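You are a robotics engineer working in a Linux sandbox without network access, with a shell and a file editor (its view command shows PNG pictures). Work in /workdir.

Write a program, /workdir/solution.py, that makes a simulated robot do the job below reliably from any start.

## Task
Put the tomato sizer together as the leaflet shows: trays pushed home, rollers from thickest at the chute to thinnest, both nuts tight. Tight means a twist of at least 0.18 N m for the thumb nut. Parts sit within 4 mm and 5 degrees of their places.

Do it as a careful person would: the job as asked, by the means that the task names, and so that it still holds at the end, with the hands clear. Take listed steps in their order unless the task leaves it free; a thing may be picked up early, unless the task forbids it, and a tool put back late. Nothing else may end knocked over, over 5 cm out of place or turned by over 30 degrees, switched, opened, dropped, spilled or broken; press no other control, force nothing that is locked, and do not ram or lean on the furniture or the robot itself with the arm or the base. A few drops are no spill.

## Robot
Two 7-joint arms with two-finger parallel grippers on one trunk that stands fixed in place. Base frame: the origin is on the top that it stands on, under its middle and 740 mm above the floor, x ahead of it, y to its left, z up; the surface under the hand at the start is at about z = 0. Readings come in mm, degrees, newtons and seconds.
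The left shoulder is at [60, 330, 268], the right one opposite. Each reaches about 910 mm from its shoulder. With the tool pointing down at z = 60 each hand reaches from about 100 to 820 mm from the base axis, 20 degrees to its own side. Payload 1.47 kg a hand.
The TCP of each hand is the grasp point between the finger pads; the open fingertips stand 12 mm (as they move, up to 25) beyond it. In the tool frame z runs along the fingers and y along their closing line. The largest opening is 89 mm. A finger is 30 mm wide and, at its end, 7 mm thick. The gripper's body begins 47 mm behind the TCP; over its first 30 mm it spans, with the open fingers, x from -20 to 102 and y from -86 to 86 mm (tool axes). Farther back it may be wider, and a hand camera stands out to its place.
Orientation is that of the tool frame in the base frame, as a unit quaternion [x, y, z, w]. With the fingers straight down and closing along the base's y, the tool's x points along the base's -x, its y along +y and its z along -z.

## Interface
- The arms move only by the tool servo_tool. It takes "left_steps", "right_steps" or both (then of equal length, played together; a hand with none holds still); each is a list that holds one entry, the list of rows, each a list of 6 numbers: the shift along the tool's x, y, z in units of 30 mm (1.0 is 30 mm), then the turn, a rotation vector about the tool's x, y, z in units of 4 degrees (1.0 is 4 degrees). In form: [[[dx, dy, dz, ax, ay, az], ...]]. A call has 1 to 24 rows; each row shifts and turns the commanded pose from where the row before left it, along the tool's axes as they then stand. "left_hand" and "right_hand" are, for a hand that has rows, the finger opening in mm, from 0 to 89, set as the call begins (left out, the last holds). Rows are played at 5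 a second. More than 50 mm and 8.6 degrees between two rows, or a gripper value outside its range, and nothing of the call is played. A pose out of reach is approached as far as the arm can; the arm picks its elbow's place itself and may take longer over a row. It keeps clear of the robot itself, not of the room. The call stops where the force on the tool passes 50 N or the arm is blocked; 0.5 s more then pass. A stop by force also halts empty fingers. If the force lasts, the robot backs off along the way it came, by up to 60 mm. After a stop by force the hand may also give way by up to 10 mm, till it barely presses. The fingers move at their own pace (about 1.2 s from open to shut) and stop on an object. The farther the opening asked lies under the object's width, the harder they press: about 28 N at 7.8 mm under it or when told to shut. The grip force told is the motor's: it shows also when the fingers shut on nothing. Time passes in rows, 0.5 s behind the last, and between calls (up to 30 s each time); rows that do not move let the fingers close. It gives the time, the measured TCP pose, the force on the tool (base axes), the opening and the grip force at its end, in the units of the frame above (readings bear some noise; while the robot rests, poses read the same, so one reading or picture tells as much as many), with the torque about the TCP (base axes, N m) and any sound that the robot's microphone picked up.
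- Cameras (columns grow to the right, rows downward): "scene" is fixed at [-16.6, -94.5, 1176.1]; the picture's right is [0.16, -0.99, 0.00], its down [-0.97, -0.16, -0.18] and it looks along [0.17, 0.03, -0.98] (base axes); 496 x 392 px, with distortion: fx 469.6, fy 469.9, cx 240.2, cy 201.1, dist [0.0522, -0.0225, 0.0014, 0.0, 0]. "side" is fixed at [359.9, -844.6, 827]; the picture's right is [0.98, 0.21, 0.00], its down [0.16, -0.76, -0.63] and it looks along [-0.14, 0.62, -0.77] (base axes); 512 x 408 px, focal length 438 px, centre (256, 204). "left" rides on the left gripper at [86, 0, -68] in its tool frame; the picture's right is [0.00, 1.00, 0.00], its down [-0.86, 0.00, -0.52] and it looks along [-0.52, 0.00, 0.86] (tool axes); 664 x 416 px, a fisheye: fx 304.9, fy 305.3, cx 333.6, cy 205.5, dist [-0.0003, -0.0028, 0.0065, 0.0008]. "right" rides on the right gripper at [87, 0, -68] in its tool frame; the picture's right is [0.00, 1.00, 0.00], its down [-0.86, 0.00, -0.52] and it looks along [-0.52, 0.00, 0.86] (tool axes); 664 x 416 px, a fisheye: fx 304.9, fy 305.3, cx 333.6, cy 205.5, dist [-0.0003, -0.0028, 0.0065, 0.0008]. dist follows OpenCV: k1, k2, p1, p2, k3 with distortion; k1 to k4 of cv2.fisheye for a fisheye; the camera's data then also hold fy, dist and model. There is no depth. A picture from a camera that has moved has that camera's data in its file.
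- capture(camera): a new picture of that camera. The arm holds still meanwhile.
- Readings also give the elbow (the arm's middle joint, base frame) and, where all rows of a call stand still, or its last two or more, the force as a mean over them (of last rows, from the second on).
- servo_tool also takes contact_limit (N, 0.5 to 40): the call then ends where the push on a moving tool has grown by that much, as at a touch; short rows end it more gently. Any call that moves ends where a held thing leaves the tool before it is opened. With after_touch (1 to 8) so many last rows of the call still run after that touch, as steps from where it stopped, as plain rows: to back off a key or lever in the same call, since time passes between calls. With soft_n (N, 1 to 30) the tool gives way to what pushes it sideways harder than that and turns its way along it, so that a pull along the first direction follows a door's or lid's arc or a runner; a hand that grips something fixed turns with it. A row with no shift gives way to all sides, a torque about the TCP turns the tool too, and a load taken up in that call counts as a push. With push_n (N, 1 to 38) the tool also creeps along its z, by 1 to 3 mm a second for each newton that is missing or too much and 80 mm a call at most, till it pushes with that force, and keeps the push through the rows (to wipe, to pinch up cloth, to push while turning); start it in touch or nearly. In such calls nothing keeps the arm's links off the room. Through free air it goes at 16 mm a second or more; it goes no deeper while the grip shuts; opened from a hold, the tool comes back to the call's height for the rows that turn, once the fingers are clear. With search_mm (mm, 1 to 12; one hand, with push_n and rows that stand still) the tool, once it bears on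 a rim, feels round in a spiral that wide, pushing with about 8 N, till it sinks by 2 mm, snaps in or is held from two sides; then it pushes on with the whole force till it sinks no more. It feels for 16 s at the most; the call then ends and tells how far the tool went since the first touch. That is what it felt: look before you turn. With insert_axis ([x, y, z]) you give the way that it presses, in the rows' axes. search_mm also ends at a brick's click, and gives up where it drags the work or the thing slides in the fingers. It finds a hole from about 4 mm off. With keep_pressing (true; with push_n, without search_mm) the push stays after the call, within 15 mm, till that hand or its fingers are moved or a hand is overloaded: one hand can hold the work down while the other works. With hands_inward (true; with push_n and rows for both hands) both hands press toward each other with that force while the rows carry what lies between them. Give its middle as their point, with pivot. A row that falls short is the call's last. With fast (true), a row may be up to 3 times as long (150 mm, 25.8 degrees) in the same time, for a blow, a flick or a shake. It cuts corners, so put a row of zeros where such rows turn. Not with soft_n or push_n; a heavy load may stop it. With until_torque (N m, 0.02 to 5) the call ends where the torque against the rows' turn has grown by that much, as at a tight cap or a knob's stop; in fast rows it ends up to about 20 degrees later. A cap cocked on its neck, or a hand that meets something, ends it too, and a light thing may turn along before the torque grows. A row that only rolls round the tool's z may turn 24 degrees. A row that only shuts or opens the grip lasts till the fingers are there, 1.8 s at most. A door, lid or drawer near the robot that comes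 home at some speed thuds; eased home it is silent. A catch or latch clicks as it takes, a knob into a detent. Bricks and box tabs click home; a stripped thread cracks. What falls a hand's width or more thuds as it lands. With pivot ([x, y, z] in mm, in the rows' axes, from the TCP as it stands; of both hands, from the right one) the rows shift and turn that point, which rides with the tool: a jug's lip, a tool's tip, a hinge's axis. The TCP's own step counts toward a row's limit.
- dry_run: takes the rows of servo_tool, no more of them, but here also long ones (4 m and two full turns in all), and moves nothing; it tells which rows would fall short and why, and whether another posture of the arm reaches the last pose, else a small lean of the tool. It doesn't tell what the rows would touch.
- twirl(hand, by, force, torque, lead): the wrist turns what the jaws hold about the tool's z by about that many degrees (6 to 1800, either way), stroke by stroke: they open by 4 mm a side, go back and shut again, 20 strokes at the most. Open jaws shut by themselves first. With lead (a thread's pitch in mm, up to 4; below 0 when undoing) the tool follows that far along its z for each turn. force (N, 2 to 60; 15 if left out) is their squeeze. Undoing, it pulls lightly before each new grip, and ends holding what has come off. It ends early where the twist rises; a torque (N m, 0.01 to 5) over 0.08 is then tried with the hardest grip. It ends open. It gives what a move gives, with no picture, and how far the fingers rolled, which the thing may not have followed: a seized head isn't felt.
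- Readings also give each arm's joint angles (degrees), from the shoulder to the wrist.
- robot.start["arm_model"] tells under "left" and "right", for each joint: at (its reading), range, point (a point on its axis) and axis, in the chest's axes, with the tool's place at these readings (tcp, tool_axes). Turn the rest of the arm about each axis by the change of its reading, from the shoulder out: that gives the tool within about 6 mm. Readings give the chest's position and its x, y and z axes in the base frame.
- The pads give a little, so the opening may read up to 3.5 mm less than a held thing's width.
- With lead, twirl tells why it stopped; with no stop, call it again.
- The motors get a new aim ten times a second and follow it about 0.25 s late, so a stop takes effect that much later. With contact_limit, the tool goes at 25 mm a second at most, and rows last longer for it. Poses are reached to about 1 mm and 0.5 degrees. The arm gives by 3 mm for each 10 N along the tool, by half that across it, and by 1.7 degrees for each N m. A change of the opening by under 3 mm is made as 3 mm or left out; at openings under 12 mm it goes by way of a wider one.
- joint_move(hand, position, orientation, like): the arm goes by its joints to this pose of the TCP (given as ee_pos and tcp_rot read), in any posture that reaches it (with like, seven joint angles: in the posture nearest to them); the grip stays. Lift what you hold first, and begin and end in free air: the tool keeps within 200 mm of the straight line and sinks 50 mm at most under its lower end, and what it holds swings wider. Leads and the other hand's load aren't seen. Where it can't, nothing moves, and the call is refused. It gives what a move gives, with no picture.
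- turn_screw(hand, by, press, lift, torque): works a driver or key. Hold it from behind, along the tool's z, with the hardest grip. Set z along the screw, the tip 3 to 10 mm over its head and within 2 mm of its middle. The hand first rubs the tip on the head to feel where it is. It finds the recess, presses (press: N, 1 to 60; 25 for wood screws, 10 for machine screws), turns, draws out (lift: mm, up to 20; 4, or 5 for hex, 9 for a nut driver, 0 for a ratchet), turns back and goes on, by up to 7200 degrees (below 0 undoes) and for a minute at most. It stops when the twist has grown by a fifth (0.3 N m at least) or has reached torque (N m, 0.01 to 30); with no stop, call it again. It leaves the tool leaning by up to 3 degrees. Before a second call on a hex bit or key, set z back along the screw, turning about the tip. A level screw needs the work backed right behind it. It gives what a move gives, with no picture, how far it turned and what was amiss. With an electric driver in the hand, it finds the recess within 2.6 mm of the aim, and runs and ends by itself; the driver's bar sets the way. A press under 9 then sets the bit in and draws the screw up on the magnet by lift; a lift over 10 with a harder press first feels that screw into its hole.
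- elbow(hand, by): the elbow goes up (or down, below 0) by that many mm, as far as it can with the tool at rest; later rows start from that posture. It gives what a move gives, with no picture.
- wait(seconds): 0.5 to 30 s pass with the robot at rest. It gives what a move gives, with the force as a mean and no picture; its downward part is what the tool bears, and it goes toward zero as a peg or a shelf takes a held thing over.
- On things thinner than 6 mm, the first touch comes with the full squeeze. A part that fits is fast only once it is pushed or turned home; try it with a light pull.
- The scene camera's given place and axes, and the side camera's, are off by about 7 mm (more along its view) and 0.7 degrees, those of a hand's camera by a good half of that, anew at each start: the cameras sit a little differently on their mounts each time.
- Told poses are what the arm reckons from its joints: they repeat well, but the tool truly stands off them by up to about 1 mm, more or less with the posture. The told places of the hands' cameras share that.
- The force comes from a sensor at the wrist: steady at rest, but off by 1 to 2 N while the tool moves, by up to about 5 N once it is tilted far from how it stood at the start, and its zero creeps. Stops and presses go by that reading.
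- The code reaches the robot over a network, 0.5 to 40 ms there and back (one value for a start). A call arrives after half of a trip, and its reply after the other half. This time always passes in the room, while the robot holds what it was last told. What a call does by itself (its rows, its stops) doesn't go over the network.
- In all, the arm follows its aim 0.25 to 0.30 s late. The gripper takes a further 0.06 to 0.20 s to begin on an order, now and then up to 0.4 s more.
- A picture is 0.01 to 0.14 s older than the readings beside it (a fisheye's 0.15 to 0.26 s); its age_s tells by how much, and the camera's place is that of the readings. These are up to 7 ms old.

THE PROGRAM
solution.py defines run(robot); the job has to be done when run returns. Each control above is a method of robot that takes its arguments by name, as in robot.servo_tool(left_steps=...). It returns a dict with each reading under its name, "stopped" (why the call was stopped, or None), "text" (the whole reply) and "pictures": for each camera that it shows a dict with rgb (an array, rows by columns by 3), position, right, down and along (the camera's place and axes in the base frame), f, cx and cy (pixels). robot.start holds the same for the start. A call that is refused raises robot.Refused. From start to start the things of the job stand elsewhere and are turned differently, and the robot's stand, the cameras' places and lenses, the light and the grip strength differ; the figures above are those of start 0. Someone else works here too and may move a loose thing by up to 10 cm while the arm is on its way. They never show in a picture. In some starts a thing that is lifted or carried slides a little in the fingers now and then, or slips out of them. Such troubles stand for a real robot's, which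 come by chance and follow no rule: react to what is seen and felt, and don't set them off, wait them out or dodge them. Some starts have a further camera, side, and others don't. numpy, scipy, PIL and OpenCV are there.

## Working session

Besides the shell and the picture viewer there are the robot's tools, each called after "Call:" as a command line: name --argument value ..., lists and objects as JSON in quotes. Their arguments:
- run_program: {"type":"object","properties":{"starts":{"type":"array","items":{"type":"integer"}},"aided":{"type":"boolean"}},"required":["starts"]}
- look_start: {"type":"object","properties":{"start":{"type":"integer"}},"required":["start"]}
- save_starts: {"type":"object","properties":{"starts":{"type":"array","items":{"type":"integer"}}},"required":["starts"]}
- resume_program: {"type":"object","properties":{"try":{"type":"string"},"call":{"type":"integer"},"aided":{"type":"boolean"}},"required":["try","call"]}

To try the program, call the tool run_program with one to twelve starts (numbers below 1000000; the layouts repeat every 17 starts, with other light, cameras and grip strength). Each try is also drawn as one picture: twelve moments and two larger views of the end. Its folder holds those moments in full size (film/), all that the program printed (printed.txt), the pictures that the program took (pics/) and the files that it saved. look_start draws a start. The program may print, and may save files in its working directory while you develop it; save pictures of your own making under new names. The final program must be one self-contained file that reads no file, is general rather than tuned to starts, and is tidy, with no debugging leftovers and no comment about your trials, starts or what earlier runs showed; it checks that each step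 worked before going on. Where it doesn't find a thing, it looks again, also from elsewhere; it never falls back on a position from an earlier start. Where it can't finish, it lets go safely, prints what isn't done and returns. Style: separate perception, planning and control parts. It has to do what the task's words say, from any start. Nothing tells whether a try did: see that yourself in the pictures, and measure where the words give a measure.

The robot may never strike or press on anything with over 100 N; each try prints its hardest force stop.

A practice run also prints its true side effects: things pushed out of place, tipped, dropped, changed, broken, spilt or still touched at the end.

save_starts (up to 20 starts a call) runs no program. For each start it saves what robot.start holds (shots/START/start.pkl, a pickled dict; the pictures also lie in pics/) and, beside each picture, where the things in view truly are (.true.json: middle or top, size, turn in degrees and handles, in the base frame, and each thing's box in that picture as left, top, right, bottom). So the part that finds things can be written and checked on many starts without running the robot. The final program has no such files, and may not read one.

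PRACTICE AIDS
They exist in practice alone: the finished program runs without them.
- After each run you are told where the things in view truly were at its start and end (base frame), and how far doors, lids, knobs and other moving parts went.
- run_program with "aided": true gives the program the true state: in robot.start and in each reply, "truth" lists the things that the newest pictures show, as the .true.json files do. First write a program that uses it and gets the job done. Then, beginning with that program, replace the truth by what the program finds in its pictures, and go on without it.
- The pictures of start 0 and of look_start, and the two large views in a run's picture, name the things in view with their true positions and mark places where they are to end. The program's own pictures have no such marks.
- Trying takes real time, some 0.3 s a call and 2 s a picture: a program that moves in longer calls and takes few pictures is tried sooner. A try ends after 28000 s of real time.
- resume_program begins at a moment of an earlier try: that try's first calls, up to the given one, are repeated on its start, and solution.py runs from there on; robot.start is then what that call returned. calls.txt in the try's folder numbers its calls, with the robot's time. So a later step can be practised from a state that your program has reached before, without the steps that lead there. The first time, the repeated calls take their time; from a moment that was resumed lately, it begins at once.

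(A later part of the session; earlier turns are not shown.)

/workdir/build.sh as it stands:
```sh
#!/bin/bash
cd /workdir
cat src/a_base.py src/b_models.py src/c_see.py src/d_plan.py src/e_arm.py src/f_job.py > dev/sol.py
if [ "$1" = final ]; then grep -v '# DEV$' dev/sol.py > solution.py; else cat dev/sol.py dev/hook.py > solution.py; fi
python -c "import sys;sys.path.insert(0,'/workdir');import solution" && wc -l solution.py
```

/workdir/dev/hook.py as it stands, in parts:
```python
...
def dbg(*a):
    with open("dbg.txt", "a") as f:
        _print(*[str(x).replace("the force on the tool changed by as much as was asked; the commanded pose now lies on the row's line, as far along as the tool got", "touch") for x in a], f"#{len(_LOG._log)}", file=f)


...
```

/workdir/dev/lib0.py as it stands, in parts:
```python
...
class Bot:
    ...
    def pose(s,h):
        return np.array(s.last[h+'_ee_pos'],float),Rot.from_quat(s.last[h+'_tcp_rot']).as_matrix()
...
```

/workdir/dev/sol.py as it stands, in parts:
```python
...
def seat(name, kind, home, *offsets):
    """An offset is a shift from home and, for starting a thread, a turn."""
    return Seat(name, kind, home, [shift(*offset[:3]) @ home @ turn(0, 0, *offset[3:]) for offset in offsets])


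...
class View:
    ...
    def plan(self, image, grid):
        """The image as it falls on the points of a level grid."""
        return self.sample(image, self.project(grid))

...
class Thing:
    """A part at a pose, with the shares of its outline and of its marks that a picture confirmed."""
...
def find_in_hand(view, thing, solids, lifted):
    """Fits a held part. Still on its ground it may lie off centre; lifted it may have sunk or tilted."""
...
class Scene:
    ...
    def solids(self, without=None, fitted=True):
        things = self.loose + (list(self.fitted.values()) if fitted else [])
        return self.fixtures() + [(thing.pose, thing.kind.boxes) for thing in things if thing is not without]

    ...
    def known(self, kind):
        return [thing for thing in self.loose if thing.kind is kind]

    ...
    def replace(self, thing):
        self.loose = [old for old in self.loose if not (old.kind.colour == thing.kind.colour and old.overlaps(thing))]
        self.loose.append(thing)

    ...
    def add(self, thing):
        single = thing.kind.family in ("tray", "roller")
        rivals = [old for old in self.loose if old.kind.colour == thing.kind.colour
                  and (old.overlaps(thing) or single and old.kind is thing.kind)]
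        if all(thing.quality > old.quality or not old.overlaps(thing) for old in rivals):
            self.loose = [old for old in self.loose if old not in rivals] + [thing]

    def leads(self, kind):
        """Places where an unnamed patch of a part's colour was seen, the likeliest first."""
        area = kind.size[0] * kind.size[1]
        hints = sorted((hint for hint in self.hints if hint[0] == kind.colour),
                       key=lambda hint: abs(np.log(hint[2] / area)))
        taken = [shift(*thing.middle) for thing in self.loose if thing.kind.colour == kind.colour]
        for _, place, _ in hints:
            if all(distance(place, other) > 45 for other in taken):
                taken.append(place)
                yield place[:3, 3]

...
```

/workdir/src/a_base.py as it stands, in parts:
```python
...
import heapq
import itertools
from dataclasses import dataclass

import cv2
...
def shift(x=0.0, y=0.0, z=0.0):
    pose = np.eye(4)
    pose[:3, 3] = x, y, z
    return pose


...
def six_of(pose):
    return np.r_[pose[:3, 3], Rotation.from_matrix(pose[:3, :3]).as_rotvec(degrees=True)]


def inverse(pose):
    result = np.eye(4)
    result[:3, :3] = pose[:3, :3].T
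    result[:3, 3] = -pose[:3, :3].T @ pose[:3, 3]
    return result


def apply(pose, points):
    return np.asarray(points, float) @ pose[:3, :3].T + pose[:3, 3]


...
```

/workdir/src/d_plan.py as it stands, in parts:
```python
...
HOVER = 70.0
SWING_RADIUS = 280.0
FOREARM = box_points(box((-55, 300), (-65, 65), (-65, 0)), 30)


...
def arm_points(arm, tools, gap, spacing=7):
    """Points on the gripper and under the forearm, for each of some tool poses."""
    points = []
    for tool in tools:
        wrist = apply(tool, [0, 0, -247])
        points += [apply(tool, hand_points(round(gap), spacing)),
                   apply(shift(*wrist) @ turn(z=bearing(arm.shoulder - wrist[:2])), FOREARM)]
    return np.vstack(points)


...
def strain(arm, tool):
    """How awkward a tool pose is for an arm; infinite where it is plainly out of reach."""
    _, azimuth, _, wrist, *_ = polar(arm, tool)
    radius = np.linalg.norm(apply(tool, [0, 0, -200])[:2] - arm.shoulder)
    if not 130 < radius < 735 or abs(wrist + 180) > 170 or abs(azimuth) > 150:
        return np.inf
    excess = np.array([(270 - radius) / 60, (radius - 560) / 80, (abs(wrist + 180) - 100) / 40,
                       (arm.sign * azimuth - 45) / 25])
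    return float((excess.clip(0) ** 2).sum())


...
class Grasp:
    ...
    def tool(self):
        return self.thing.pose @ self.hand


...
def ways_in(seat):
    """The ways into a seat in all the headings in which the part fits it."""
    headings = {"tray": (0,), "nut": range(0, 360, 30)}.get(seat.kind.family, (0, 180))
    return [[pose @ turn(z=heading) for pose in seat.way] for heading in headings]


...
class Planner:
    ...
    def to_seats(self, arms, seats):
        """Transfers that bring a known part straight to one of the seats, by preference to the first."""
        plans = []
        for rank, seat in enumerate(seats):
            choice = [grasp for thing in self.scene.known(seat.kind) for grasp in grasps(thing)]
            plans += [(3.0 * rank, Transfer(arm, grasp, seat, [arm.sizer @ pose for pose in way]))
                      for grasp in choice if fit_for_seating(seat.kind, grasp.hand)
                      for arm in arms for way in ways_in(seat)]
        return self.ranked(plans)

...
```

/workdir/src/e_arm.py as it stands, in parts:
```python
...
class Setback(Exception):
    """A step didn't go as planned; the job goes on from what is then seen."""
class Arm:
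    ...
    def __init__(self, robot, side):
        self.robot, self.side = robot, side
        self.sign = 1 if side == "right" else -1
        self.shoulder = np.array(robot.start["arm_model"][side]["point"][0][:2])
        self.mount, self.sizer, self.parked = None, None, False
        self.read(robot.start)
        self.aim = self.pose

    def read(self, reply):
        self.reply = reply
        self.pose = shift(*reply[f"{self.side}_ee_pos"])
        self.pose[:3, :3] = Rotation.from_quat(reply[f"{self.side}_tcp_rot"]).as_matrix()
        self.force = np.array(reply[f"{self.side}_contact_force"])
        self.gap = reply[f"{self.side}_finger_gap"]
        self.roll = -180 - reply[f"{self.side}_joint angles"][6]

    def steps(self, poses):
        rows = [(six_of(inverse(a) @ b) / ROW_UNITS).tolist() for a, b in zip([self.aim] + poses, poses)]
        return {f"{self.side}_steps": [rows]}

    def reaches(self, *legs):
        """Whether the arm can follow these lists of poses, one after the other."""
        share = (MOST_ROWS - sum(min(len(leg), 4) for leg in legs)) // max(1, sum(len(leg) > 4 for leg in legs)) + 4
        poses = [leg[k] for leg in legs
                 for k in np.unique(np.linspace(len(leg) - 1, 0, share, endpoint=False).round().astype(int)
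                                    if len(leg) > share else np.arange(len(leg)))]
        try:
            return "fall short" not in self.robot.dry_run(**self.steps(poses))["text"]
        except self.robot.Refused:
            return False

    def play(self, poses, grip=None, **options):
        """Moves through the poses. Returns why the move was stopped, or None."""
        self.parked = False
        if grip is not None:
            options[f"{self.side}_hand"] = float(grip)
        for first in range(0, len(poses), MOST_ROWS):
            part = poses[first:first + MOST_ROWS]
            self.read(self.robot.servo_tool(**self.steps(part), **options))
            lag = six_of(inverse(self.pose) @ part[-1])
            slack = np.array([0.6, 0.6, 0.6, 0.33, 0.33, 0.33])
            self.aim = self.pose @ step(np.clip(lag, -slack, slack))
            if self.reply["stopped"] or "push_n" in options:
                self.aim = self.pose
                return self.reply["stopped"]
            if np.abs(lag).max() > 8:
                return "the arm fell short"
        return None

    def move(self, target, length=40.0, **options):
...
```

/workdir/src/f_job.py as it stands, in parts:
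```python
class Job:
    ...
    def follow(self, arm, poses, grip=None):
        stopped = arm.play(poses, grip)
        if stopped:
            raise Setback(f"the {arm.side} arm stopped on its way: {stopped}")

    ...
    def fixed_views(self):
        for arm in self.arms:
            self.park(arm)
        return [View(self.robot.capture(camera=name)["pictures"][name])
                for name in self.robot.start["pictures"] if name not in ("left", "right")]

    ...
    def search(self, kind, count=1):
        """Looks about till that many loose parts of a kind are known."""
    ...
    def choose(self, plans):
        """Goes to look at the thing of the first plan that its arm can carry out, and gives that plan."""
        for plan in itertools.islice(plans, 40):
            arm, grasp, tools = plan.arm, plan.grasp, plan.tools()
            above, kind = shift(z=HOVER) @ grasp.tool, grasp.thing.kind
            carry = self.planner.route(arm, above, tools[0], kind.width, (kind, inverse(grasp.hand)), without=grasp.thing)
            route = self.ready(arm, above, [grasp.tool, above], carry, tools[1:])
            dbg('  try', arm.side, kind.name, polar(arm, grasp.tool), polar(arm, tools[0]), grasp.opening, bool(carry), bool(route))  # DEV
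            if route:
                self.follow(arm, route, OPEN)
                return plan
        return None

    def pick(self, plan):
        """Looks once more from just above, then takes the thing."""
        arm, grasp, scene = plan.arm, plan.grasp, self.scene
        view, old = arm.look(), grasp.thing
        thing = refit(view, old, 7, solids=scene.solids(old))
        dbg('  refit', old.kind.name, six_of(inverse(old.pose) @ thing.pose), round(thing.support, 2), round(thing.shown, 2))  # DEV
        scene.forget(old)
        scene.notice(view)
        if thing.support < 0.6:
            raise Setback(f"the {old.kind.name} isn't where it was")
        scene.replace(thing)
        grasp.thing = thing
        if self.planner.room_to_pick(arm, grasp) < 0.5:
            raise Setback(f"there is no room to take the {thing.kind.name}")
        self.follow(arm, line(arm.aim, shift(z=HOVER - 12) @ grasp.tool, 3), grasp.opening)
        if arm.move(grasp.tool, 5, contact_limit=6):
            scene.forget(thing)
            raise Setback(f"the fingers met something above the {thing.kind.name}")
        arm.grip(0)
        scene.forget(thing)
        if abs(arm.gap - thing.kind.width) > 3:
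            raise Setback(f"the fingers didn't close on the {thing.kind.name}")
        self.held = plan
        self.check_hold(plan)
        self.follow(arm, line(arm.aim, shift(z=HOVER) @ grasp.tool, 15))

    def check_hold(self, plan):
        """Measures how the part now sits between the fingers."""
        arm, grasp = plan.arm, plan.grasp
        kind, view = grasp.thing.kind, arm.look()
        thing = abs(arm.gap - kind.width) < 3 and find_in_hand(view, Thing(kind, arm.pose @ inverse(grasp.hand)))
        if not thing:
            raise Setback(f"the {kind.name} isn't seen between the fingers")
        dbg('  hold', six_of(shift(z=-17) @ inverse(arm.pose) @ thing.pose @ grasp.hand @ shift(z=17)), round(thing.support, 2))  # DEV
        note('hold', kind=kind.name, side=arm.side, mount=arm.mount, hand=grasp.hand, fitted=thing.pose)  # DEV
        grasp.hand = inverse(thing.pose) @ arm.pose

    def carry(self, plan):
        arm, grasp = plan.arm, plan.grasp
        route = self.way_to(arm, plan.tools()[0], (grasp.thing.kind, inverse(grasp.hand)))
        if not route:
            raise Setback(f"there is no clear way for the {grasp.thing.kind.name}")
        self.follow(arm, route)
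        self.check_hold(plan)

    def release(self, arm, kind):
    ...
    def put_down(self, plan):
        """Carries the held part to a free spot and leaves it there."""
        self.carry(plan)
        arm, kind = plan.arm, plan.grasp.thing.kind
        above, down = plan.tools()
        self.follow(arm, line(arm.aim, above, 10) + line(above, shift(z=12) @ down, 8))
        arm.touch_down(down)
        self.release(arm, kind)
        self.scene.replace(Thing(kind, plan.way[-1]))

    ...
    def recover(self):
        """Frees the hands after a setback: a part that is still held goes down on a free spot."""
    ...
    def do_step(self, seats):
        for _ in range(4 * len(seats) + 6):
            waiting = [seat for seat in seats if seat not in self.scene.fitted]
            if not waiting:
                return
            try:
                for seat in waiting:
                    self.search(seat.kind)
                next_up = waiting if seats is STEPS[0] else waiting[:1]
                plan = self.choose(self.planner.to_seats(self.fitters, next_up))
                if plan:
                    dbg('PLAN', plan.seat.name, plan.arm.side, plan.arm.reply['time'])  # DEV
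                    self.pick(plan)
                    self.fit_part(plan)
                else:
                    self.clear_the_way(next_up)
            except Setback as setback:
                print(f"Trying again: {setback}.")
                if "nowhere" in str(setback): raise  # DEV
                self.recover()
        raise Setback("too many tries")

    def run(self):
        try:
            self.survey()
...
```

```bash
cd /workdir && python - <<'E'
import re
def sub(f,a,b,n=1):
    s=open(f).read();assert a in s,(f,a);open(f,'w').write(s.replace(a,b) if n==0 else s.replace(a,b,n))
P='src/d_plan.py';A='src/e_arm.py';J='src/f_job.py'
sub(P,'''    radius = np.linalg.norm(apply(tool, [0, 0, -200])[:2] - arm.shoulder)
    if not 130 < radius < 735 or abs(wrist + 180) > 170 or abs(azimuth) > 150:
        return np.inf
    excess = np.array([(270 - radius) / 60, (radius - 560) / 80, (abs(wrist + 180) - 100) / 40,
                       (arm.sign * azimuth - 45) / 25])
''','''    joint = apply(tool, [0, 0, -WRIST])
    offset = joint - [*arm.shoulder, SHOULDER_HEIGHT]
    stretch = np.hypot(offset @ tool[:3, 2], np.linalg.norm(offset @ tool[:3, :2]) - WRIST_OFFSET)
    if not 70 < stretch < 640 or abs(wrist + 180) > 170 or abs(azimuth) > 150:
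        return np.inf
    excess = np.array([(190 - stretch) / 50, (stretch - 500) / 70, (abs(wrist + 180) - 100) / 40,
                       (arm.sign * azimuth - 45) / 25, (330 - np.linalg.norm(joint[:2] - arm.shoulder * [1, -1])) / 60])
''')
sub(P,'SWING_RADIUS = 280.0\n','SWING_RADIUS = 280.0\nSHOULDER_HEIGHT, WRIST, WRIST_OFFSET = 268.0, 247.0, 76.0\n')
sub(P,'wrist = apply(tool, [0, 0, -247])','wrist = apply(tool, [0, 0, -WRIST])')
sub(P,'kind.width','kind.size[1]',0);sub(J,'kind.width','kind.size[1]',0)
sub(P,'''                      for arm in arms for way in ways_in(seat)]''','''                      for arm in arms if strain(arm, grasp.tool) < 3.5 for way in ways_in(seat)]''')
sub(P,'for thing in self.scene.known(seat.kind) for grasp','for thing in self.scene.known(seat.kind) if thing.upright for grasp')
sub(A,'''        try:
            return "fall short" not in self.robot.dry_run(**self.steps(poses))["text"]
        except self.robot.Refused:
            return False
''','''        if any(self.shuns(pose) for leg in legs for pose in (leg[0], leg[-1])):
            return False
        try:
            short = re.search(r"fall short: row (\\d+)", self.robot.dry_run(**self.steps(poses))["text"])
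        except self.robot.Refused:
            return False
        if short:
            self.doubted.append(poses[int(short[1]) - 1])
        return not short

    def shuns(self, pose):
        """Whether a pose is close to one that the arm didn't reach, or that a dry run put in doubt."""
        return any((np.abs(six_of(inverse(other) @ pose)) < [limit] * 3 + [6] * 3).all()
                   for others, limit in ((self.missed, 30), (self.doubted, 6)) for other in others)
''')
sub(A,'''        self.read(robot.start)
''','''        self.missed, self.doubted = [], []
        self.read(robot.start)
''')
sub(A,'''        self.parked = False
        if grip''','''        self.parked, self.doubted = False, []
        if grip''')
sub(A,'''            if self.reply["stopped"] or "push_n" in options:
                self.aim = self.pose
                return self.reply["stopped"]
            if np.abs(lag).max() > 8:
                return "the arm fell short"
''','''            if self.reply["stopped"] or "push_n" in options:
                self.aim = self.pose
                return self.reply["stopped"]
            if np.abs(lag).max() > 8:
                self.missed.append(part[-1])
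                return "the arm fell short"
''')
sub('src/a_base.py','import itertools\n','import itertools\nimport re\n')
sub(J,'''        self.held = plan
        self.check_hold(plan)
''','''        if thing.kind.family != "roller":
            self.check_hold(plan, lifted=False)
        self.held = plan
''')
sub(J,'''    def check_hold(self, plan):''','''    def check_hold(self, plan, lifted=True):''')
sub(J,'''        thing = abs(arm.gap - kind.size[1]) < 3 and find_in_hand(view, Thing(kind, arm.pose @ inverse(grasp.hand)))
        if not thing:
            raise Setback(f"the {kind.name} isn't seen between the fingers")
        dbg('  hold', six_of(shift(z=-17) @ inverse(arm.pose) @ thing.pose @ grasp.hand @ shift(z=17)), round(thing.support, 2))  # DEV
''','''        guess = arm.pose @ inverse(grasp.hand)
        if not lifted:
            guess[2, 3] = grasp.thing.pose[2, 3]
        thing = find_in_hand(view, Thing(kind, guess), self.scene.solids(), lifted)
        dbg('  hold', six_of(shift(z=-17) @ inverse(arm.pose) @ thing.pose @ grasp.hand @ shift(z=17)), round(thing.support, 2), round(thing.marked, 2))  # DEV
        if abs(arm.gap - kind.size[1]) > 3 or thing.merit < 0.6:
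            raise Setback(f"the {kind.name} isn't seen between the fingers")
''')
sub(J,'''                if "nowhere" in str(setback): raise  # DEV
                self.recover()
''','''                if "nowhere" in str(setback): raise  # DEV
                lost = self.held and self.held.grasp.thing.kind  # DEV
                if lost: dbg('  LOST at', self.held.arm.pose[:3, 3], 'from', self.held.grasp.thing.pose[:3, 3], 'gap', self.held.arm.gap, self.held.arm.reply['time'])  # DEV
                self.recover()
                if lost: self.scene.upset.add(lost); where(self, lost)  # DEV
''')
sub(J,'''        arm, kind = plan.arm, plan.grasp.thing.kind
        above, down''','''        arm, kind = plan.arm, plan.grasp.thing.kind
        above, down''')
sub(J,'''        self.follow(arm, route)
        self.check_hold(plan)
''','''        self.follow(arm, route)
''')
sub(J,'''        self.carry(plan)
        if not fit_for''','''        self.carry(plan)
        self.check_hold(plan)
        if not fit_for''')
sub(J,'itertools.islice(plans, 40)','itertools.islice(plans, 80)')
open('dev/hook.py','a').write('''

def where(job, kind):
    job.fixed_views()
    seen = {}
    for n, kw, r in _LOG._log[-4:]:
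        for t in (r.get("truth") or []) if n == "capture" else []:
            if t["name"].split()[-1] == kind.family and (kind.family != "roller" or t["name"] == kind.name):
                seen[tuple(np.round(t["centre"], -1))] = t
    dbg("  TRUTH", kind.name, [(np.round(apply(inverse(job.scene.sizer), t["centre"])).astype(int).tolist(), round(t["tilt"])) for t in seen.values()])
''')
E
grep -h -i "stopped\|short" runs/014_start5/dbg.txt runs/014_start3/dbg.txt runs/014_start2/dbg.txt | grep -v "nut start\|push" | cut -c1-330 | sort | uniq | head; ./build.sh; python dev/t5.py
```

```text
  feel [0.1 2.1 1.4] stopped in row 3 (right hand): it sank and bears again, or is held from two sides; the commanded pose is now the measured one #363
Trying again: the left arm stopped on its way: stopped in row 6 (left hand): the held thing left the tool; the commanded pose is now the measured one. #412
Trying again: the left arm stopped on its way: stopped in row 7 (left hand): the held thing left the tool; the commanded pose is now the measured one. #434
Trying again: the right arm stopped on its way: stopped in row 5 (right hand): the held thing left the tool; the commanded pose is now the measured one. #164
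Trying again: the right arm stopped on its way: stopped in row 5 (right hand): the held thing left the tool; the commanded pose is now the measured one. #314
Trying again: the right arm stopped on its way: stopped in row 5 (right hand): the held thing left the tool; the commanded pose is now the measured one. #343
Trying again: the right arm stopped on its way: the arm fell short. #282
Trying again: the right arm stopped on its way: the arm fell short. #299
1683 solution.py
011_start17 11 2.0 green 1.00 yellow 0.97 red 0.91 keeper 1.00 keeper 1.00 thick 0.95 thumb 1.00 thumb 1.00 thinnest 0.99 thickest 0.99 thin 0.98 FALSE []
011_start18 11 1.9 green 1.00 yellow 1.00 red 0.98 keeper 1.00 keeper 1.00 thumb 1.00 thumb 1.00 thin 0.89 thickest 0.93 thinnest 0.99 thick 0.93 FALSE []
010_start19 11 1.6 green 0.99 yellow 0.93 red 0.89 keeper 1.00 keeper 0.92 thumb 1.00 thumb 1.00 thick 0.82 thinnest 0.83 thickest 0.89 thin 0.98 FALSE []
011_start20 11 2.0 green 0.96 yellow 0.90 red 0.97 keeper 1.00 keeper 1.00 thumb 1.00 thumb 1.00 thick 0.94 thinnest 1.00 thickest 0.97 thin 0.95 FALSE []
011_start22 10 1.7 green 0.99 red 1.00 yellow 0.99 keeper 1.00 thumb 1.00 thumb 1.00 thick 0.91 thinnest 0.97 thickest 0.82 thin 0.82 FALSE []
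011_start25 10 1.8 green 0.99 yellow 0.97 keeper 0.99 keeper 0.98 thin 0.92 thumb 1.00 thumb 1.00 thick 0.83 thinnest 0.89 thickest 0.90 FALSE []
010_start27 11 1.7 green 1.00 yellow 1.00 red 0.97 keeper 1.00 keeper 1.00 thumb 1.00 thumb 1.00 thin 0.96 thickest 0.95 thinnest 0.94 thick 0.96 FALSE []
011_start28 11 1.8 green 1.00 yellow 0.99 red 0.90 keeper 1.00 keeper 0.99 thumb 1.00 thumb 1.00 thick 0.91 thinnest 0.91 thickest 0.93 thin 0.85 FALSE []
011_start30 11 1.9 green 1.00 yellow 0.97 red 0.99 keeper 0.95 keeper 1.00 thumb 1.00 thumb 1.00 thin 0.87 thickest 0.99 thinnest 0.91 thick 0.92 FALSE []
011_start31 11 1.8 green 0.97 yellow 0.97 red 0.96 keeper 1.00 keeper 0.95 thumb 1.00 thick 0.95 thinnest 0.92 thin 0.90 thickest 0.91 thumb 1.00 FALSE []
011_start32 11 1.7 green 1.00 yellow 0.95 red 0.74 keeper 0.99 keeper 1.00 thumb 1.00 thumb 1.00 thin 0.88 thickest 0.86 thinnest 0.88 thick 0.94 FALSE []
tray [ 0.13  0.02  0.    0.    0.   -0.05] [0.93 0.75 0.   0.   0.   0.32] [2.14 2.05 0.   0.   0.   0.67]
bar [-0.04 -0.4   0.    0.    0.   -0.11] [0.53 0.78 0.   0.   0.   0.29] [1.29 1.9  0.   0.   0.   0.59]
roller [ 0.1   0.06 -0.52  0.    0.   -0.09] [1.23 1.11 2.42 0.   0.   0.37] [ 4.42  4.99 13.    0.    0.    1.24]
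nut [ 0.13  0.03  0.    0.    0.   -0.  ] [0.75 0.68 0.   0.   0.   0.  ] [1.48 1.3  0.   0.   0.   0.  ]
```

Call:
run_program --starts '[7,8,9,10,11,12,13,14,15,16,5,6]' --aided true

```text
start 7: the program ran to its end; ended at 1571 s after 626 calls; force stops 3, the hardest at 50 N; side effects: none; picture: runs/015_start7/film.png
truly, at the start (base frame, mm): catch tray middle [314.0, -376.0, 17.0], turned -103.0 degrees; catch tray middle [227.0, -510.0, 17.0], turned -79.0 degrees; catch tray middle [159.0, -193.0, 17.0], turned 152.0 degrees; thickest roller middle [243.0, 218.0, 30.0], turned -86.0 degrees; thick roller middle [235.0, 334.0, 30.0], turned -86.0 degrees; thin roller middle [247.0, 160.0, 30.0], turned -86.0 degrees; thinnest roller middle [239.0, 276.0, 30.0], turned -86.0 degrees; keeper bar middle [419.0, -382.0, 6.0], turned -94.0 degrees; keeper bar middle [513.0, -385.0, 6.0], turned -71.0 degrees; thumb nut middle [342.0, 186.0, 9.0], turned 83.0 degrees; thumb nut middle [366.0, 336.0, 9.0], turned 87.0 degrees; leaflet middle [603.0, -33.0, 133.0], turned -87.0 degrees; roller rack middle [242.0, 246.0, 17.0], turned -86.0 degrees
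truly, at the end (base frame, mm): catch tray middle [377.0, 2.0, 21.0], turned -90.0 degrees; catch tray middle [377.0, -56.0, 21.0], turned -90.0 degrees; catch tray middle [377.0, -114.0, 21.0], turned -90.0 degrees; thickest roller middle [401.0, 29.0, 70.0], turned -90.0 degrees; thick roller middle [401.0, -27.0, 70.0], turned -90.0 degrees; thin roller middle [400.0, -83.0, 70.0], turned -90.0 degrees; thinnest roller middle [400.0, -139.0, 70.0], turned 90.0 degrees; keeper bar middle [349.0, -55.0, 84.0], turned 90.0 degrees; keeper bar middle [452.0, -54.0, 84.0], turned 90.0 degrees; thumb nut middle [452.0, -55.0, 99.0], turned 112.0 degrees; thumb nut middle [441.0, 144.0, 9.0], turned -76.0 degrees; guide roller middle [265.0, 490.0, 25.0], turned -90.0 degrees; retaining cap middle [345.0, 490.0, 8.0], turned -90.0 degrees
Trying again: the right arm stopped on its way: stopped in row 5 (right hand): the held thing left the tool; the commanded pose is now the measured on
Trying again: the left arm stopped on its way: stopped in row 5 (left hand): the held thing left the tool; the commanded pose is now the measured one.
Trying again: the right arm stopped on its way: stopped in row 5 (right hand): the held thing left the tool; the commanded pose is now the measured on
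Trying again: the left arm stopped on its way: stopped in row 15 (left hand): the held thing left the tool; the commanded pose is now the measured one
Trying again: the thumb nut isn't where it was.
Trying again: the left arm stopped on its way: stopped in row 14 (left hand): the arm was blocked (hand on something outside); the commanded pose is n
Trying again: the left arm stopped on its way: stopped in row 15 (left hand): the arm was blocked (hand on something outside); the commanded pose is n
Trying again: the left arm stopped on its way: stopped in row 14 (left hand): the force on the tool passed its limit at 50 N (the readings are from af
Trying again: the left arm stopped on its way: stopped in row 15 (left hand): the arm was blocked (hand on something outside); the commanded pose is n
Trying again: the left arm stopped on its way: stopped in row 15 (left hand): the arm was blocked (hand on something outside); the commanded pose is n
Trying again: the left arm stopped on its way: stopped in row 15 (left hand): the arm was blocked; the commanded pose is now the measured one.
Trying again: the left arm stopped on its way: stopped in row 14 (left hand): the force on the tool passed its limit at 50 N (the readings are from af
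Trying again: the left arm stopped on its way: stopped in row 14 (left hand): the force on the tool passed its limit at 50 N (the readings are from af
Trying again: the left arm stopped on its way: stopped in row 15 (left hand): the arm was blocked; the commanded pose is now the measured one.
Trying again: the left arm stopped on its way: stopped in row 15 (left hand): the arm was blocked (hand on something outside); the commanded pose is n
Trying again: the left arm stopped on its way: stopped in row 15 (left hand): the arm was blocked; the commanded pose is now the measured one.
Giving up: too many tries.
Not done: front thumb nut.

start 8: the program ran to its end; ended at 1015 s after 428 calls; force stops 0; side effects: none; picture: runs/015_start8/film.png
truly, at the start (base frame, mm): catch tray middle [251.0, -298.0, 17.0], turned 91.0 degrees; catch tray middle [303.0, -431.0, 17.0], turned 81.0 degrees; catch tray middle [134.0, -47.0, 17.0], turned -144.0 degrees; thickest roller middle [336.0, 296.0, 30.0], turned -85.0 degrees; thick roller middle [326.0, 411.0, 30.0], turned -85.0 degrees; thin roller middle [341.0, 238.0, 30.0], turned -85.0 degrees; thinnest roller middle [331.0, 353.0, 30.0], turned -85.0 degrees; keeper bar middle [403.0, -318.0, 6.0], turned -92.0 degrees; keeper bar middle [547.0, -344.0, 6.0], turned 147.0 degrees; thumb nut middle [457.0, 203.0, 9.0], turned 172.0 degrees; thumb nut middle [455.0, 437.0, 9.0], turned 145.0 degrees; leaflet middle [624.0, -2.0, 133.0], turned -92.0 degrees; roller rack middle [334.0, 324.0, 17.0], turned -85.0 degrees
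truly, at the end (base frame, mm): catch tray middle [377.0, 52.0, 21.0], turned -90.0 degrees; catch tray middle [377.0, -6.0, 21.0], turned -90.0 degrees; catch tray middle [377.0, -64.0, 21.0], turned -90.0 degrees; thickest roller middle [400.0, 79.0, 70.0], turned -90.0 degrees; thick roller middle [399.0, 24.0, 70.0], turned -90.0 degrees; thin roller middle [400.0, -33.0, 70.0], turned -90.0 degrees; thinnest roller middle [400.0, -89.0, 70.0], turned -90.0 degrees; keeper bar middle [348.0, -5.0, 84.0], turned 90.0 degrees; keeper bar middle [453.0, -5.0, 84.0], turned -90.0 degrees; thumb nut middle [348.0, -5.0, 99.0], turned -71.0 degrees; thumb nut middle [452.0, -5.0, 99.0], turned -166.0 degrees; guide roller middle [265.0, 610.0, 25.0], turned -90.0 degrees; guide roller middle [265.0, 540.0, 25.0], turned -90.0 degrees; retaining cap middle [345.0, 610.0, 8.0], turned -90.0 degrees; retaining cap middle [345.0, 540.0, 8.0], turned -90.0 degrees; peel plate middle [425.0, 575.0, 36.0], turned -90.0 degrees
Trying again: the left arm stopped on its way: stopped in row 5 (left hand): the held thing left the tool; the commanded pose is now the measured one.
Trying again: the right arm stopped on its way: stopped in row 8 (right hand): the held thing left the tool; the commanded pose is now the measured on
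Trying again: the left arm stopped on its way: stopped in row 3 (left hand): the held thing left the tool; the commanded pose is now the measured one.
Trying again: the left arm stopped on its way: stopped in row 9 (left hand): the held thing left the tool; the commanded pose is now the measured one.
Trying again: the thumb nut isn't where it was.
The sizer is put together.

start 9: the program ran to its end; ended at 910 s after 351 calls; force stops 0; side effects: none; picture: runs/015_start9/film.png
truly, at the start (base frame, mm): catch tray middle [312.0, -436.0, 17.0], turned -118.0 degrees; catch tray middle [310.0, -572.0, 17.0], turned -103.0 degrees; catch tray middle [238.0, -189.0, 17.0], turned 29.0 degrees; thickest roller middle [206.0, 121.0, 30.0], turned -94.0 degrees; thick roller middle [213.0, 237.0, 30.0], turned -94.0 degrees; thin roller middle [203.0, 63.0, 30.0], turned -94.0 degrees; thinnest roller middle [210.0, 179.0, 30.0], turned -94.0 degrees; keeper bar middle [424.0, -502.0, 6.0], turned -92.0 degrees; keeper bar middle [567.0, -514.0, 6.0], turned -137.0 degrees; thumb nut middle [390.0, 139.0, 9.0], turned -124.0 degrees; thumb nut middle [439.0, 211.0, 9.0], turned 127.0 degrees; leaflet middle [629.0, -155.0, 133.0], turned -90.0 degrees; roller rack middle [208.0, 149.0, 17.0], turned -94.0 degrees
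truly, at the end (base frame, mm): catch tray middle [377.0, -98.0, 21.0], turned -90.0 degrees; catch tray middle [377.0, -156.0, 21.0], turned -90.0 degrees; catch tray middle [377.0, -213.0, 21.0], turned -90.0 degrees; thickest roller middle [400.0, -72.0, 70.0], turned -90.0 degrees; thick roller middle [400.0, -127.0, 70.0], turned -90.0 degrees; thin roller middle [400.0, -183.0, 70.0], turned -90.0 degrees; thinnest roller middle [401.0, -239.0, 70.0], turned 90.0 degrees; keeper bar middle [348.0, -155.0, 84.0], turned 90.0 degrees; keeper bar middle [453.0, -155.0, 84.0], turned -90.0 degrees; thumb nut middle [452.0, -155.0, 99.0], turned -54.0 degrees; thumb nut middle [348.0, -155.0, 99.0], turned 128.0 degrees; guide roller middle [265.0, 460.0, 25.0], turned -90.0 degrees; hub flange middle [280.0, 875.0, 25.0], turned -90.0 degrees; guide roller middle [265.0, 390.0, 25.0], turned -90.0 degrees; retaining cap middle [345.0, 460.0, 8.0], turned -90.0 degrees
Trying again: the tray didn't come down on the plate.
The sizer is put together.

start 10: the program ran to its end; ended at 781 s after 309 calls; force stops 0; side effects: none; picture: runs/015_start10/film.png
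truly, at the start (base frame, mm): catch tray middle [354.0, -751.0, 17.0], turned 93.0 degrees; catch tray middle [192.0, -828.0, 17.0], turned -62.0 degrees; catch tray middle [192.0, -560.0, 17.0], turned -73.0 degrees; thickest roller middle [210.0, -159.0, 30.0], turned -77.0 degrees; thick roller middle [185.0, -46.0, 30.0], turned -77.0 degrees; thin roller middle [223.0, -216.0, 30.0], turned -77.0 degrees; thinnest roller middle [198.0, -103.0, 30.0], turned -77.0 degrees; keeper bar middle [501.0, -768.0, 6.0], turned -89.0 degrees; keeper bar middle [460.0, -761.0, 6.0], turned -88.0 degrees; thumb nut middle [467.0, -205.0, 9.0], turned -90.0 degrees; thumb nut middle [511.0, -132.0, 9.0], turned -165.0 degrees; peel plate middle [425.0, 125.0, 36.0], turned -90.0 degrees; retaining cap middle [345.0, 90.0, 8.0], turned -90.0 degrees; plate stand middle [425.0, 125.0, 8.0], turned -90.0 degrees; guide roller middle [265.0, 90.0, 25.0], turned -90.0 degrees; roller rack middle [204.0, -132.0, 17.0], turned -77.0 degrees
truly, at the end (base frame, mm): catch tray middle [377.0, -397.0, 21.0], turned -90.0 degrees; catch tray middle [377.0, -455.0, 21.0], turned -90.0 degrees; catch tray middle [377.0, -512.0, 21.0], turned -90.0 degrees; thickest roller middle [401.0, -371.0, 70.0], turned -90.0 degrees; thick roller middle [400.0, -427.0, 70.0], turned -90.0 degrees; thin roller middle [400.0, -483.0, 70.0], turned -90.0 degrees; thinnest roller middle [400.0, -540.0, 70.0], turned -90.0 degrees; keeper bar middle [349.0, -455.0, 84.0], turned -90.0 degrees; keeper bar middle [452.0, -455.0, 84.0], turned -90.0 degrees; thumb nut middle [452.0, -455.0, 99.0], turned 22.0 degrees; thumb nut middle [348.0, -455.0, 99.0], turned -88.0 degrees; basil label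 roll middle [275.0, 690.0, 23.0], turned -90.0 degrees; hub flange middle [280.0, 575.0, 25.0], turned -90.0 degrees; cover flange middle [420.0, 575.0, 9.0], turned -90.0 degrees
Trying again: the fingers didn't close on the yellow tray.
The sizer is put together.

start 11: the program ran to its end; ended at 1049 s after 349 calls; force stops 0; side effects: none; picture: runs/015_start11/film.png
truly, at the start (base frame, mm): catch tray middle [219.0, -307.0, 17.0], turned 46.0 degrees; catch tray middle [211.0, -471.0, 17.0], turned 62.0 degrees; catch tray middle [85.0, -104.0, 17.0], turned -103.0 degrees; thickest roller middle [176.0, 121.0, 30.0], turned -109.0 degrees; thick roller middle [215.0, 231.0, 30.0], turned -109.0 degrees; thin roller middle [157.0, 66.0, 30.0], turned -109.0 degrees; thinnest roller middle [195.0, 176.0, 30.0], turned -109.0 degrees; keeper bar middle [382.0, -380.0, 6.0], turned -104.0 degrees; keeper bar middle [471.0, -368.0, 6.0], turned 86.0 degrees; thumb nut middle [368.0, 318.0, 9.0], turned 98.0 degrees; thumb nut middle [406.0, 226.0, 9.0], turned -90.0 degrees; leaflet middle [546.0, 11.0, 133.0], turned -92.0 degrees; roller rack middle [186.0, 148.0, 17.0], turned -109.0 degrees
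truly, at the end (base frame, mm): catch tray middle [230.0, -470.0, 17.0], turned 0.0 degrees; catch tray middle [327.0, -55.0, 21.0], turned -90.0 degrees; catch tray middle [85.0, -104.0, 17.0], turned -103.0 degrees; thickest roller middle [176.0, 121.0, 30.0], turned -109.0 degrees; thick roller middle [215.0, 231.0, 30.0], turned -109.0 degrees; thin roller middle [509.0, 386.0, 14.0], turned -90.0 degrees; thinnest roller middle [196.0, 176.0, 30.0], turned -109.0 degrees; keeper bar middle [382.0, -380.0, 6.0], turned -104.0 degrees; keeper bar middle [471.0, -368.0, 6.0], turned 86.0 degrees; thumb nut middle [368.0, 318.0, 9.0], turned 98.0 degrees; thumb nut middle [406.0, 226.0, 9.0], turned -90.0 degrees; guide roller middle [215.0, 560.0, 25.0], turned -90.0 degrees; guide roller middle [215.0, 490.0, 25.0], turned -90.0 degrees; retaining cap middle [295.0, 490.0, 8.0], turned -90.0 degrees; peel plate middle [375.0, 525.0, 36.0], turned -90.0 degrees; plate stand middle [375.0, 525.0, 8.0], turned -90.0 degrees
Giving up: too many tries.
Not done: green tray, red tray, thickest roller, thick roller, thin roller, thinnest roller, back keeper bar, front keeper bar, back thumb nut, front

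start 12: the program ran to its end; ended at 787 s after 310 calls; force stops 0; side effects: none; picture: runs/015_start12/film.png
truly, at the start (base frame, mm): catch tray middle [116.0, -714.0, 17.0], turned -162.0 degrees; catch tray middle [342.0, -869.0, 17.0], turned -139.0 degrees; catch tray middle [252.0, -640.0, 17.0], turned 91.0 degrees; thickest roller middle [259.0, -147.0, 30.0], turned -55.0 degrees; thick roller middle [193.0, -52.0, 30.0], turned -55.0 degrees; thin roller middle [292.0, -194.0, 30.0], turned -55.0 degrees; thinnest roller middle [226.0, -99.0, 30.0], turned -55.0 degrees; keeper bar middle [569.0, -777.0, 6.0], turned 111.0 degrees; keeper bar middle [463.0, -767.0, 6.0], turned -76.0 degrees; thumb nut middle [412.0, -209.0, 9.0], turned -140.0 degrees; thumb nut middle [568.0, -112.0, 9.0], turned 41.0 degrees; guide roller middle [265.0, 90.0, 25.0], turned -90.0 degrees; roller rack middle [243.0, -123.0, 17.0], turned -55.0 degrees; peel plate middle [425.0, 125.0, 36.0], turned -90.0 degrees; retaining cap middle [345.0, 90.0, 8.0], turned -90.0 degrees; guide roller middle [265.0, 160.0, 25.0], turned -90.0 degrees
truly, at the end (base frame, mm): catch tray middle [377.0, -397.0, 21.0], turned -90.0 degrees; catch tray middle [377.0, -456.0, 21.0], turned -90.0 degrees; catch tray middle [377.0, -513.0, 21.0], turned -90.0 degrees; thickest roller middle [400.0, -371.0, 70.0], turned -90.0 degrees; thick roller middle [400.0, -427.0, 70.0], turned -90.0 degrees; thin roller middle [399.0, -484.0, 70.0], turned -90.0 degrees; thinnest roller middle [399.0, -540.0, 70.0], turned -90.0 degrees; keeper bar middle [452.0, -455.0, 84.0], turned 90.0 degrees; keeper bar middle [349.0, -455.0, 84.0], turned -90.0 degrees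; thumb nut middle [348.0, -455.0, 99.0], turned -68.0 degrees; thumb nut middle [452.0, -455.0, 99.0], turned 33.0 degrees; basil label roll middle [275.0, 690.0, 23.0], turned -90.0 degrees; hub flange middle [280.0, 575.0, 25.0], turned -90.0 degrees; cover flange middle [420.0, 575.0, 9.0], turned -90.0 degrees
Trying again: the fingers didn't close on the keeper bar.
The sizer is put together.

start 13: the program ran to its end; ended at 856 s after 323 calls; force stops 0; side effects: none; picture: runs/015_start13/film.png
truly, at the start (base frame, mm): catch tray middle [232.0, -315.0, 17.0], turned 86.0 degrees; catch tray middle [283.0, -450.0, 17.0], turned 77.0 degrees; catch tray middle [206.0, -208.0, 17.0], turned 111.0 degrees; thickest roller middle [382.0, 280.0, 30.0], turned -77.0 degrees; thick roller middle [355.0, 393.0, 30.0], turned -77.0 degrees; thin roller middle [396.0, 224.0, 30.0], turned -77.0 degrees; thinnest roller middle [369.0, 337.0, 30.0], turned -77.0 degrees; keeper bar middle [410.0, -360.0, 6.0], turned -90.0 degrees; keeper bar middle [576.0, -394.0, 6.0], turned -134.0 degrees; thumb nut middle [547.0, 206.0, 9.0], turned -57.0 degrees; thumb nut middle [609.0, 234.0, 9.0], turned -99.0 degrees; roller rack middle [376.0, 308.0, 17.0], turned -77.0 degrees; leaflet middle [598.0, -59.0, 133.0], turned -99.0 degrees; retaining cap middle [345.0, 490.0, 8.0], turned -90.0 degrees; peel plate middle [425.0, 525.0, 36.0], turned -90.0 degrees; guide roller middle [265.0, 490.0, 25.0], turned -90.0 degrees
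truly, at the end (base frame, mm): catch tray middle [377.0, 2.0, 21.0], turned -90.0 degrees; catch tray middle [377.0, -55.0, 21.0], turned -90.0 degrees; catch tray middle [377.0, -113.0, 21.0], turned -90.0 degrees; thickest roller middle [400.0, 29.0, 70.0], turned -90.0 degrees; thick roller middle [400.0, -27.0, 70.0], turned -90.0 degrees; thin roller middle [399.0, -82.0, 70.0], turned -90.0 degrees; thinnest roller middle [400.0, -140.0, 70.0], turned -90.0 degrees; keeper bar middle [453.0, -55.0, 84.0], turned 90.0 degrees; keeper bar middle [349.0, -54.0, 84.0], turned -90.0 degrees; thumb nut middle [452.0, -55.0, 99.0], turned -40.0 degrees; thumb nut middle [348.0, -55.0, 99.0], turned -70.0 degrees; guide roller middle [265.0, 560.0, 25.0], turned -90.0 degrees; guide roller middle [265.0, 490.0, 25.0], turned -90.0 degrees; retaining cap middle [345.0, 560.0, 8.0], turned -90.0 degrees; retaining cap middle [345.0, 490.0, 8.0], turned -90.0 degrees; peel plate middle [425.0, 525.0, 36.0], turned -90.0 degrees
The sizer is put together.

start 14: the program ran to its end; ended at 615 s after 359 calls; force stops 0; side effects: none; picture: runs/015_start14/film.png
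truly, at the start (base frame, mm): catch tray middle [187.0, -518.0, 17.0], turned -95.0 degrees; catch tray middle [237.0, -699.0, 17.0], turned 57.0 degrees; catch tray middle [219.0, -309.0, 17.0], turned -164.0 degrees; thickest roller middle [182.0, -89.0, 30.0], turned -97.0 degrees; thick roller middle [197.0, 26.0, 30.0], turned -97.0 degrees; thin roller middle [175.0, -146.0, 30.0], turned -97.0 degrees; thinnest roller middle [189.0, -31.0, 30.0], turned -97.0 degrees; keeper bar middle [400.0, -572.0, 6.0], turned -90.0 degrees; keeper bar middle [588.0, -604.0, 6.0], turned -145.0 degrees; thumb nut middle [481.0, 55.0, 9.0], turned 147.0 degrees; thumb nut middle [350.0, 91.0, 9.0], turned 14.0 degrees; leaflet middle [621.0, -260.0, 133.0], turned -89.0 degrees; roller rack middle [186.0, -61.0, 17.0], turned -97.0 degrees
truly, at the end (base frame, mm): catch tray middle [187.0, -536.0, 17.0], turned -90.0 degrees; catch tray middle [377.0, -255.0, 21.0], turned -90.0 degrees; catch tray middle [377.0, -313.0, 21.0], turned -90.0 degrees; thickest roller middle [182.0, -89.0, 30.0], turned -97.0 degrees; thick roller middle [197.0, 26.0, 30.0], turned -97.0 degrees; thin roller middle [161.0, -655.0, 14.0], turned -90.0 degrees; thinnest roller middle [189.0, -31.0, 30.0], turned -97.0 degrees; keeper bar middle [400.0, -572.0, 6.0], turned -90.0 degrees; keeper bar middle [588.0, -604.0, 6.0], turned -145.0 degrees; thumb nut middle [481.0, 55.0, 9.0], turned 147.0 degrees; thumb nut middle [350.0, 91.0, 9.0], turned 14.0 degrees; hub flange middle [280.0, 775.0, 25.0], turned -90.0 degrees; guide roller middle [265.0, 360.0, 25.0], turned -90.0 degrees; cover flange middle [420.0, 775.0, 9.0], turned -90.0 degrees
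Trying again: the right arm stopped on its way: stopped in row 5 (right hand): the held thing left the tool; the commanded pose is now the measured on
Giving up: too many tries.
Not done: green tray, thickest roller, thick roller, thin roller, thinnest roller, back keeper bar, front keeper bar, back thumb nut, front thumb nut.

start 15: the program ran to its end; ended at 872 s after 336 calls; force stops 0; side effects: none; picture: runs/015_start15/film.png
truly, at the start (base frame, mm): catch tray middle [247.0, -462.0, 17.0], turned -99.0 degrees; catch tray middle [281.0, -569.0, 17.0], turned -95.0 degrees; catch tray middle [218.0, -332.0, 17.0], turned -117.0 degrees; thickest roller middle [254.0, 141.0, 30.0], turned -60.0 degrees; thick roller middle [196.0, 242.0, 30.0], turned -60.0 degrees; thin roller middle [283.0, 91.0, 30.0], turned -60.0 degrees; thinnest roller middle [225.0, 192.0, 30.0], turned -60.0 degrees; keeper bar middle [444.0, -505.0, 6.0], turned -88.0 degrees; keeper bar middle [486.0, -289.0, 6.0], turned -90.0 degrees; thumb nut middle [448.0, 130.0, 9.0], turned 54.0 degrees; thumb nut middle [540.0, 132.0, 9.0], turned 142.0 degrees; roller rack middle [240.0, 166.0, 17.0], turned -60.0 degrees; leaflet middle [621.0, -172.0, 133.0], turned -92.0 degrees; retaining cap middle [345.0, 390.0, 8.0], turned -90.0 degrees; guide roller middle [265.0, 390.0, 25.0], turned -90.0 degrees
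truly, at the end (base frame, mm): catch tray middle [377.0, -97.0, 21.0], turned -90.0 degrees; catch tray middle [377.0, -155.0, 21.0], turned -90.0 degrees; catch tray middle [377.0, -214.0, 21.0], turned -90.0 degrees; thickest roller middle [401.0, -72.0, 70.0], turned -90.0 degrees; thick roller middle [400.0, -127.0, 70.0], turned 90.0 degrees; thin roller middle [400.0, -183.0, 70.0], turned -90.0 degrees; thinnest roller middle [400.0, -239.0, 70.0], turned 90.0 degrees; keeper bar middle [452.0, -155.0, 84.0], turned 90.0 degrees; keeper bar middle [349.0, -155.0, 84.0], turned -90.0 degrees; thumb nut middle [452.0, -155.0, 99.0], turned 54.0 degrees; thumb nut middle [348.0, -155.0, 99.0], turned -130.0 degrees; guide roller middle [265.0, 460.0, 25.0], turned -90.0 degrees; hub flange middle [280.0, 875.0, 25.0], turned -90.0 degrees; guide roller middle [265.0, 390.0, 25.0], turned -90.0 degrees; retaining cap middle [345.0, 460.0, 8.0], turned -90.0 degrees
The sizer is put together.

start 16: the program ran to its end; ended at 934 s after 365 calls; force stops 0; side effects: none; picture: runs/015_start16/film.png
truly, at the start (base frame, mm): catch tray middle [207.0, -370.0, 17.0], turned -71.0 degrees; catch tray middle [104.0, -479.0, 17.0], turned -103.0 degrees; catch tray middle [130.0, -179.0, 17.0], turned -152.0 degrees; thickest roller middle [232.0, 206.0, 30.0], turned -120.0 degrees; thick roller middle [291.0, 306.0, 30.0], turned -120.0 degrees; thin roller middle [203.0, 156.0, 30.0], turned -120.0 degrees; thinnest roller middle [262.0, 256.0, 30.0], turned -120.0 degrees; keeper bar middle [337.0, -446.0, 6.0], turned -90.0 degrees; keeper bar middle [466.0, -488.0, 6.0], turned 36.0 degrees; thumb nut middle [387.0, 122.0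, 9.0], turned 12.0 degrees; thumb nut middle [558.0, 194.0, 9.0], turned -98.0 degrees; leaflet middle [567.0, -126.0, 133.0], turned -89.0 degrees; roller rack middle [247.0, 231.0, 17.0], turned -120.0 degrees
truly, at the end (base frame, mm): catch tray middle [327.0, -47.0, 21.0], turned -90.0 degrees; catch tray middle [327.0, -105.0, 21.0], turned -90.0 degrees; catch tray middle [327.0, -164.0, 21.0], turned -90.0 degrees; thickest roller middle [351.0, -21.0, 70.0], turned -90.0 degrees; thick roller middle [350.0, -77.0, 70.0], turned -90.0 degrees; thin roller middle [351.0, -134.0, 70.0], turned -90.0 degrees; thinnest roller middle [350.0, -190.0, 70.0], turned -90.0 degrees; keeper bar middle [403.0, -105.0, 84.0], turned 90.0 degrees; keeper bar middle [299.0, -106.0, 84.0], turned 90.0 degrees; thumb nut middle [298.0, -105.0, 99.0], turned -6.0 degrees; thumb nut middle [402.0, -105.0, 99.0], turned -99.0 degrees; guide roller middle [215.0, 510.0, 25.0], turned -90.0 degrees; guide roller middle [215.0, 440.0, 25.0], turned -90.0 degrees; retaining cap middle [295.0, 510.0, 8.0], turned -90.0 degrees; retaining cap middle [295.0, 440.0, 8.0], turned -90.0 degrees; peel plate middle [375.0, 475.0, 36.0], turned -90.0 degrees
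Trying again: the right arm stopped on its way: stopped in row 5 (right hand): the held thing left the tool; the commanded pose is now the measured on
Trying again: there is no room to take the thumb nut.
The sizer is put together.

start 5: the program ran to its end; ended at 886 s after 338 calls; force stops 0; side effects: none; picture: runs/015_start5/film.png
truly, at the start (base frame, mm): catch tray middle [198.0, -286.0, 17.0], turned -112.0 degrees; catch tray middle [400.0, -244.0, 17.0], turned -117.0 degrees; catch tray middle [171.0, -119.0, 17.0], turned 143.0 degrees; thickest roller middle [281.0, 317.0, 30.0], turned -65.0 degrees; thick roller middle [231.0, 422.0, 30.0], turned -65.0 degrees; thin roller middle [305.0, 264.0, 30.0], turned -65.0 degrees; thinnest roller middle [256.0, 369.0, 30.0], turned -65.0 degrees; keeper bar middle [338.0, -413.0, 6.0], turned -11.0 degrees; keeper bar middle [524.0, -348.0, 6.0], turned -93.0 degrees; thumb nut middle [531.0, 285.0, 9.0], turned -97.0 degrees; thumb nut middle [457.0, 387.0, 9.0], turned -148.0 degrees; roller rack middle [269.0, 342.0, 17.0], turned -65.0 degrees; leaflet middle [606.0, 23.0, 133.0], turned -90.0 degrees; retaining cap middle [345.0, 590.0, 8.0], turned -90.0 degrees; guide roller middle [265.0, 590.0, 25.0], turned -90.0 degrees; peel plate middle [425.0, 625.0, 36.0], turned -90.0 degrees
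truly, at the end (base frame, mm): catch tray middle [377.0, 104.0, 21.0], turned -90.0 degrees; catch tray middle [377.0, 44.0, 21.0], turned -90.0 degrees; catch tray middle [377.0, -13.0, 21.0], turned -90.0 degrees; thickest roller middle [401.0, 129.0, 70.0], turned -90.0 degrees; thick roller middle [400.0, 73.0, 70.0], turned -90.0 degrees; thin roller middle [400.0, 17.0, 70.0], turned -90.0 degrees; thinnest roller middle [400.0, -40.0, 70.0], turned -90.0 degrees; keeper bar middle [347.0, 46.0, 84.0], turned 90.0 degrees; keeper bar middle [452.0, 45.0, 84.0], turned 90.0 degrees; thumb nut middle [452.0, 45.0, 99.0], turned -155.0 degrees; thumb nut middle [348.0, 45.0, 99.0], turned -86.0 degrees; guide roller middle [265.0, 660.0, 25.0], turned -90.0 degrees; guide roller middle [265.0, 590.0, 25.0], turned -90.0 degrees; retaining cap middle [345.0, 660.0, 8.0], turned -90.0 degrees; retaining cap middle [345.0, 590.0, 8.0], turned -90.0 degrees; peel plate middle [425.0, 625.0, 36.0], turned -90.0 degrees
Trying again: the fingers met something above the green tray.
The sizer is put together.

start 6: the program ran to its end; ended at 876 s after 336 calls; force stops 0; side effects: none; picture: runs/015_start6/film.png
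truly, at the start (base frame, mm): catch tray middle [256.0, -358.0, 17.0], turned -69.0 degrees; catch tray middle [343.0, -504.0, 17.0], turned 10.0 degrees; catch tray middle [161.0, -108.0, 17.0], turned -135.0 degrees; thickest roller middle [280.0, 209.0, 30.0], turned -74.0 degrees; thick roller middle [248.0, 320.0, 30.0], turned -74.0 degrees; thin roller middle [296.0, 153.0, 30.0], turned -74.0 degrees; thinnest roller middle [264.0, 264.0, 30.0], turned -74.0 degrees; keeper bar middle [433.0, -405.0, 6.0], turned -83.0 degrees; keeper bar middle [492.0, -313.0, 6.0], turned -95.0 degrees; thumb nut middle [429.0, 163.0, 9.0], turned 133.0 degrees; thumb nut middle [395.0, 342.0, 9.0], turned 36.0 degrees; roller rack middle [272.0, 236.0, 17.0], turned -74.0 degrees; leaflet middle [629.0, -55.0, 133.0], turned -90.0 degrees
truly, at the end (base frame, mm): catch tray middle [377.0, 3.0, 21.0], turned -90.0 degrees; catch tray middle [377.0, -56.0, 21.0], turned -90.0 degrees; catch tray middle [377.0, -112.0, 21.0], turned -90.0 degrees; thickest roller middle [400.0, 29.0, 70.0], turned -90.0 degrees; thick roller middle [400.0, -27.0, 70.0], turned -90.0 degrees; thin roller middle [400.0, -83.0, 70.0], turned -90.0 degrees; thinnest roller middle [400.0, -140.0, 70.0], turned 90.0 degrees; keeper bar middle [349.0, -55.0, 84.0], turned 90.0 degrees; keeper bar middle [453.0, -56.0, 84.0], turned 90.0 degrees; thumb nut middle [348.0, -55.0, 99.0], turned 119.0 degrees; thumb nut middle [452.0, -55.0, 99.0], turned 52.0 degrees; guide roller middle [265.0, 560.0, 25.0], turned -90.0 degrees; guide roller middle [265.0, 490.0, 25.0], turned -90.0 degrees; retaining cap middle [345.0, 560.0, 8.0], turned -90.0 degrees; retaining cap middle [345.0, 490.0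, 8.0], turned -90.0 degrees; peel plate middle [425.0, 525.0, 36.0], turned -90.0 degrees
The sizer is put together.
```

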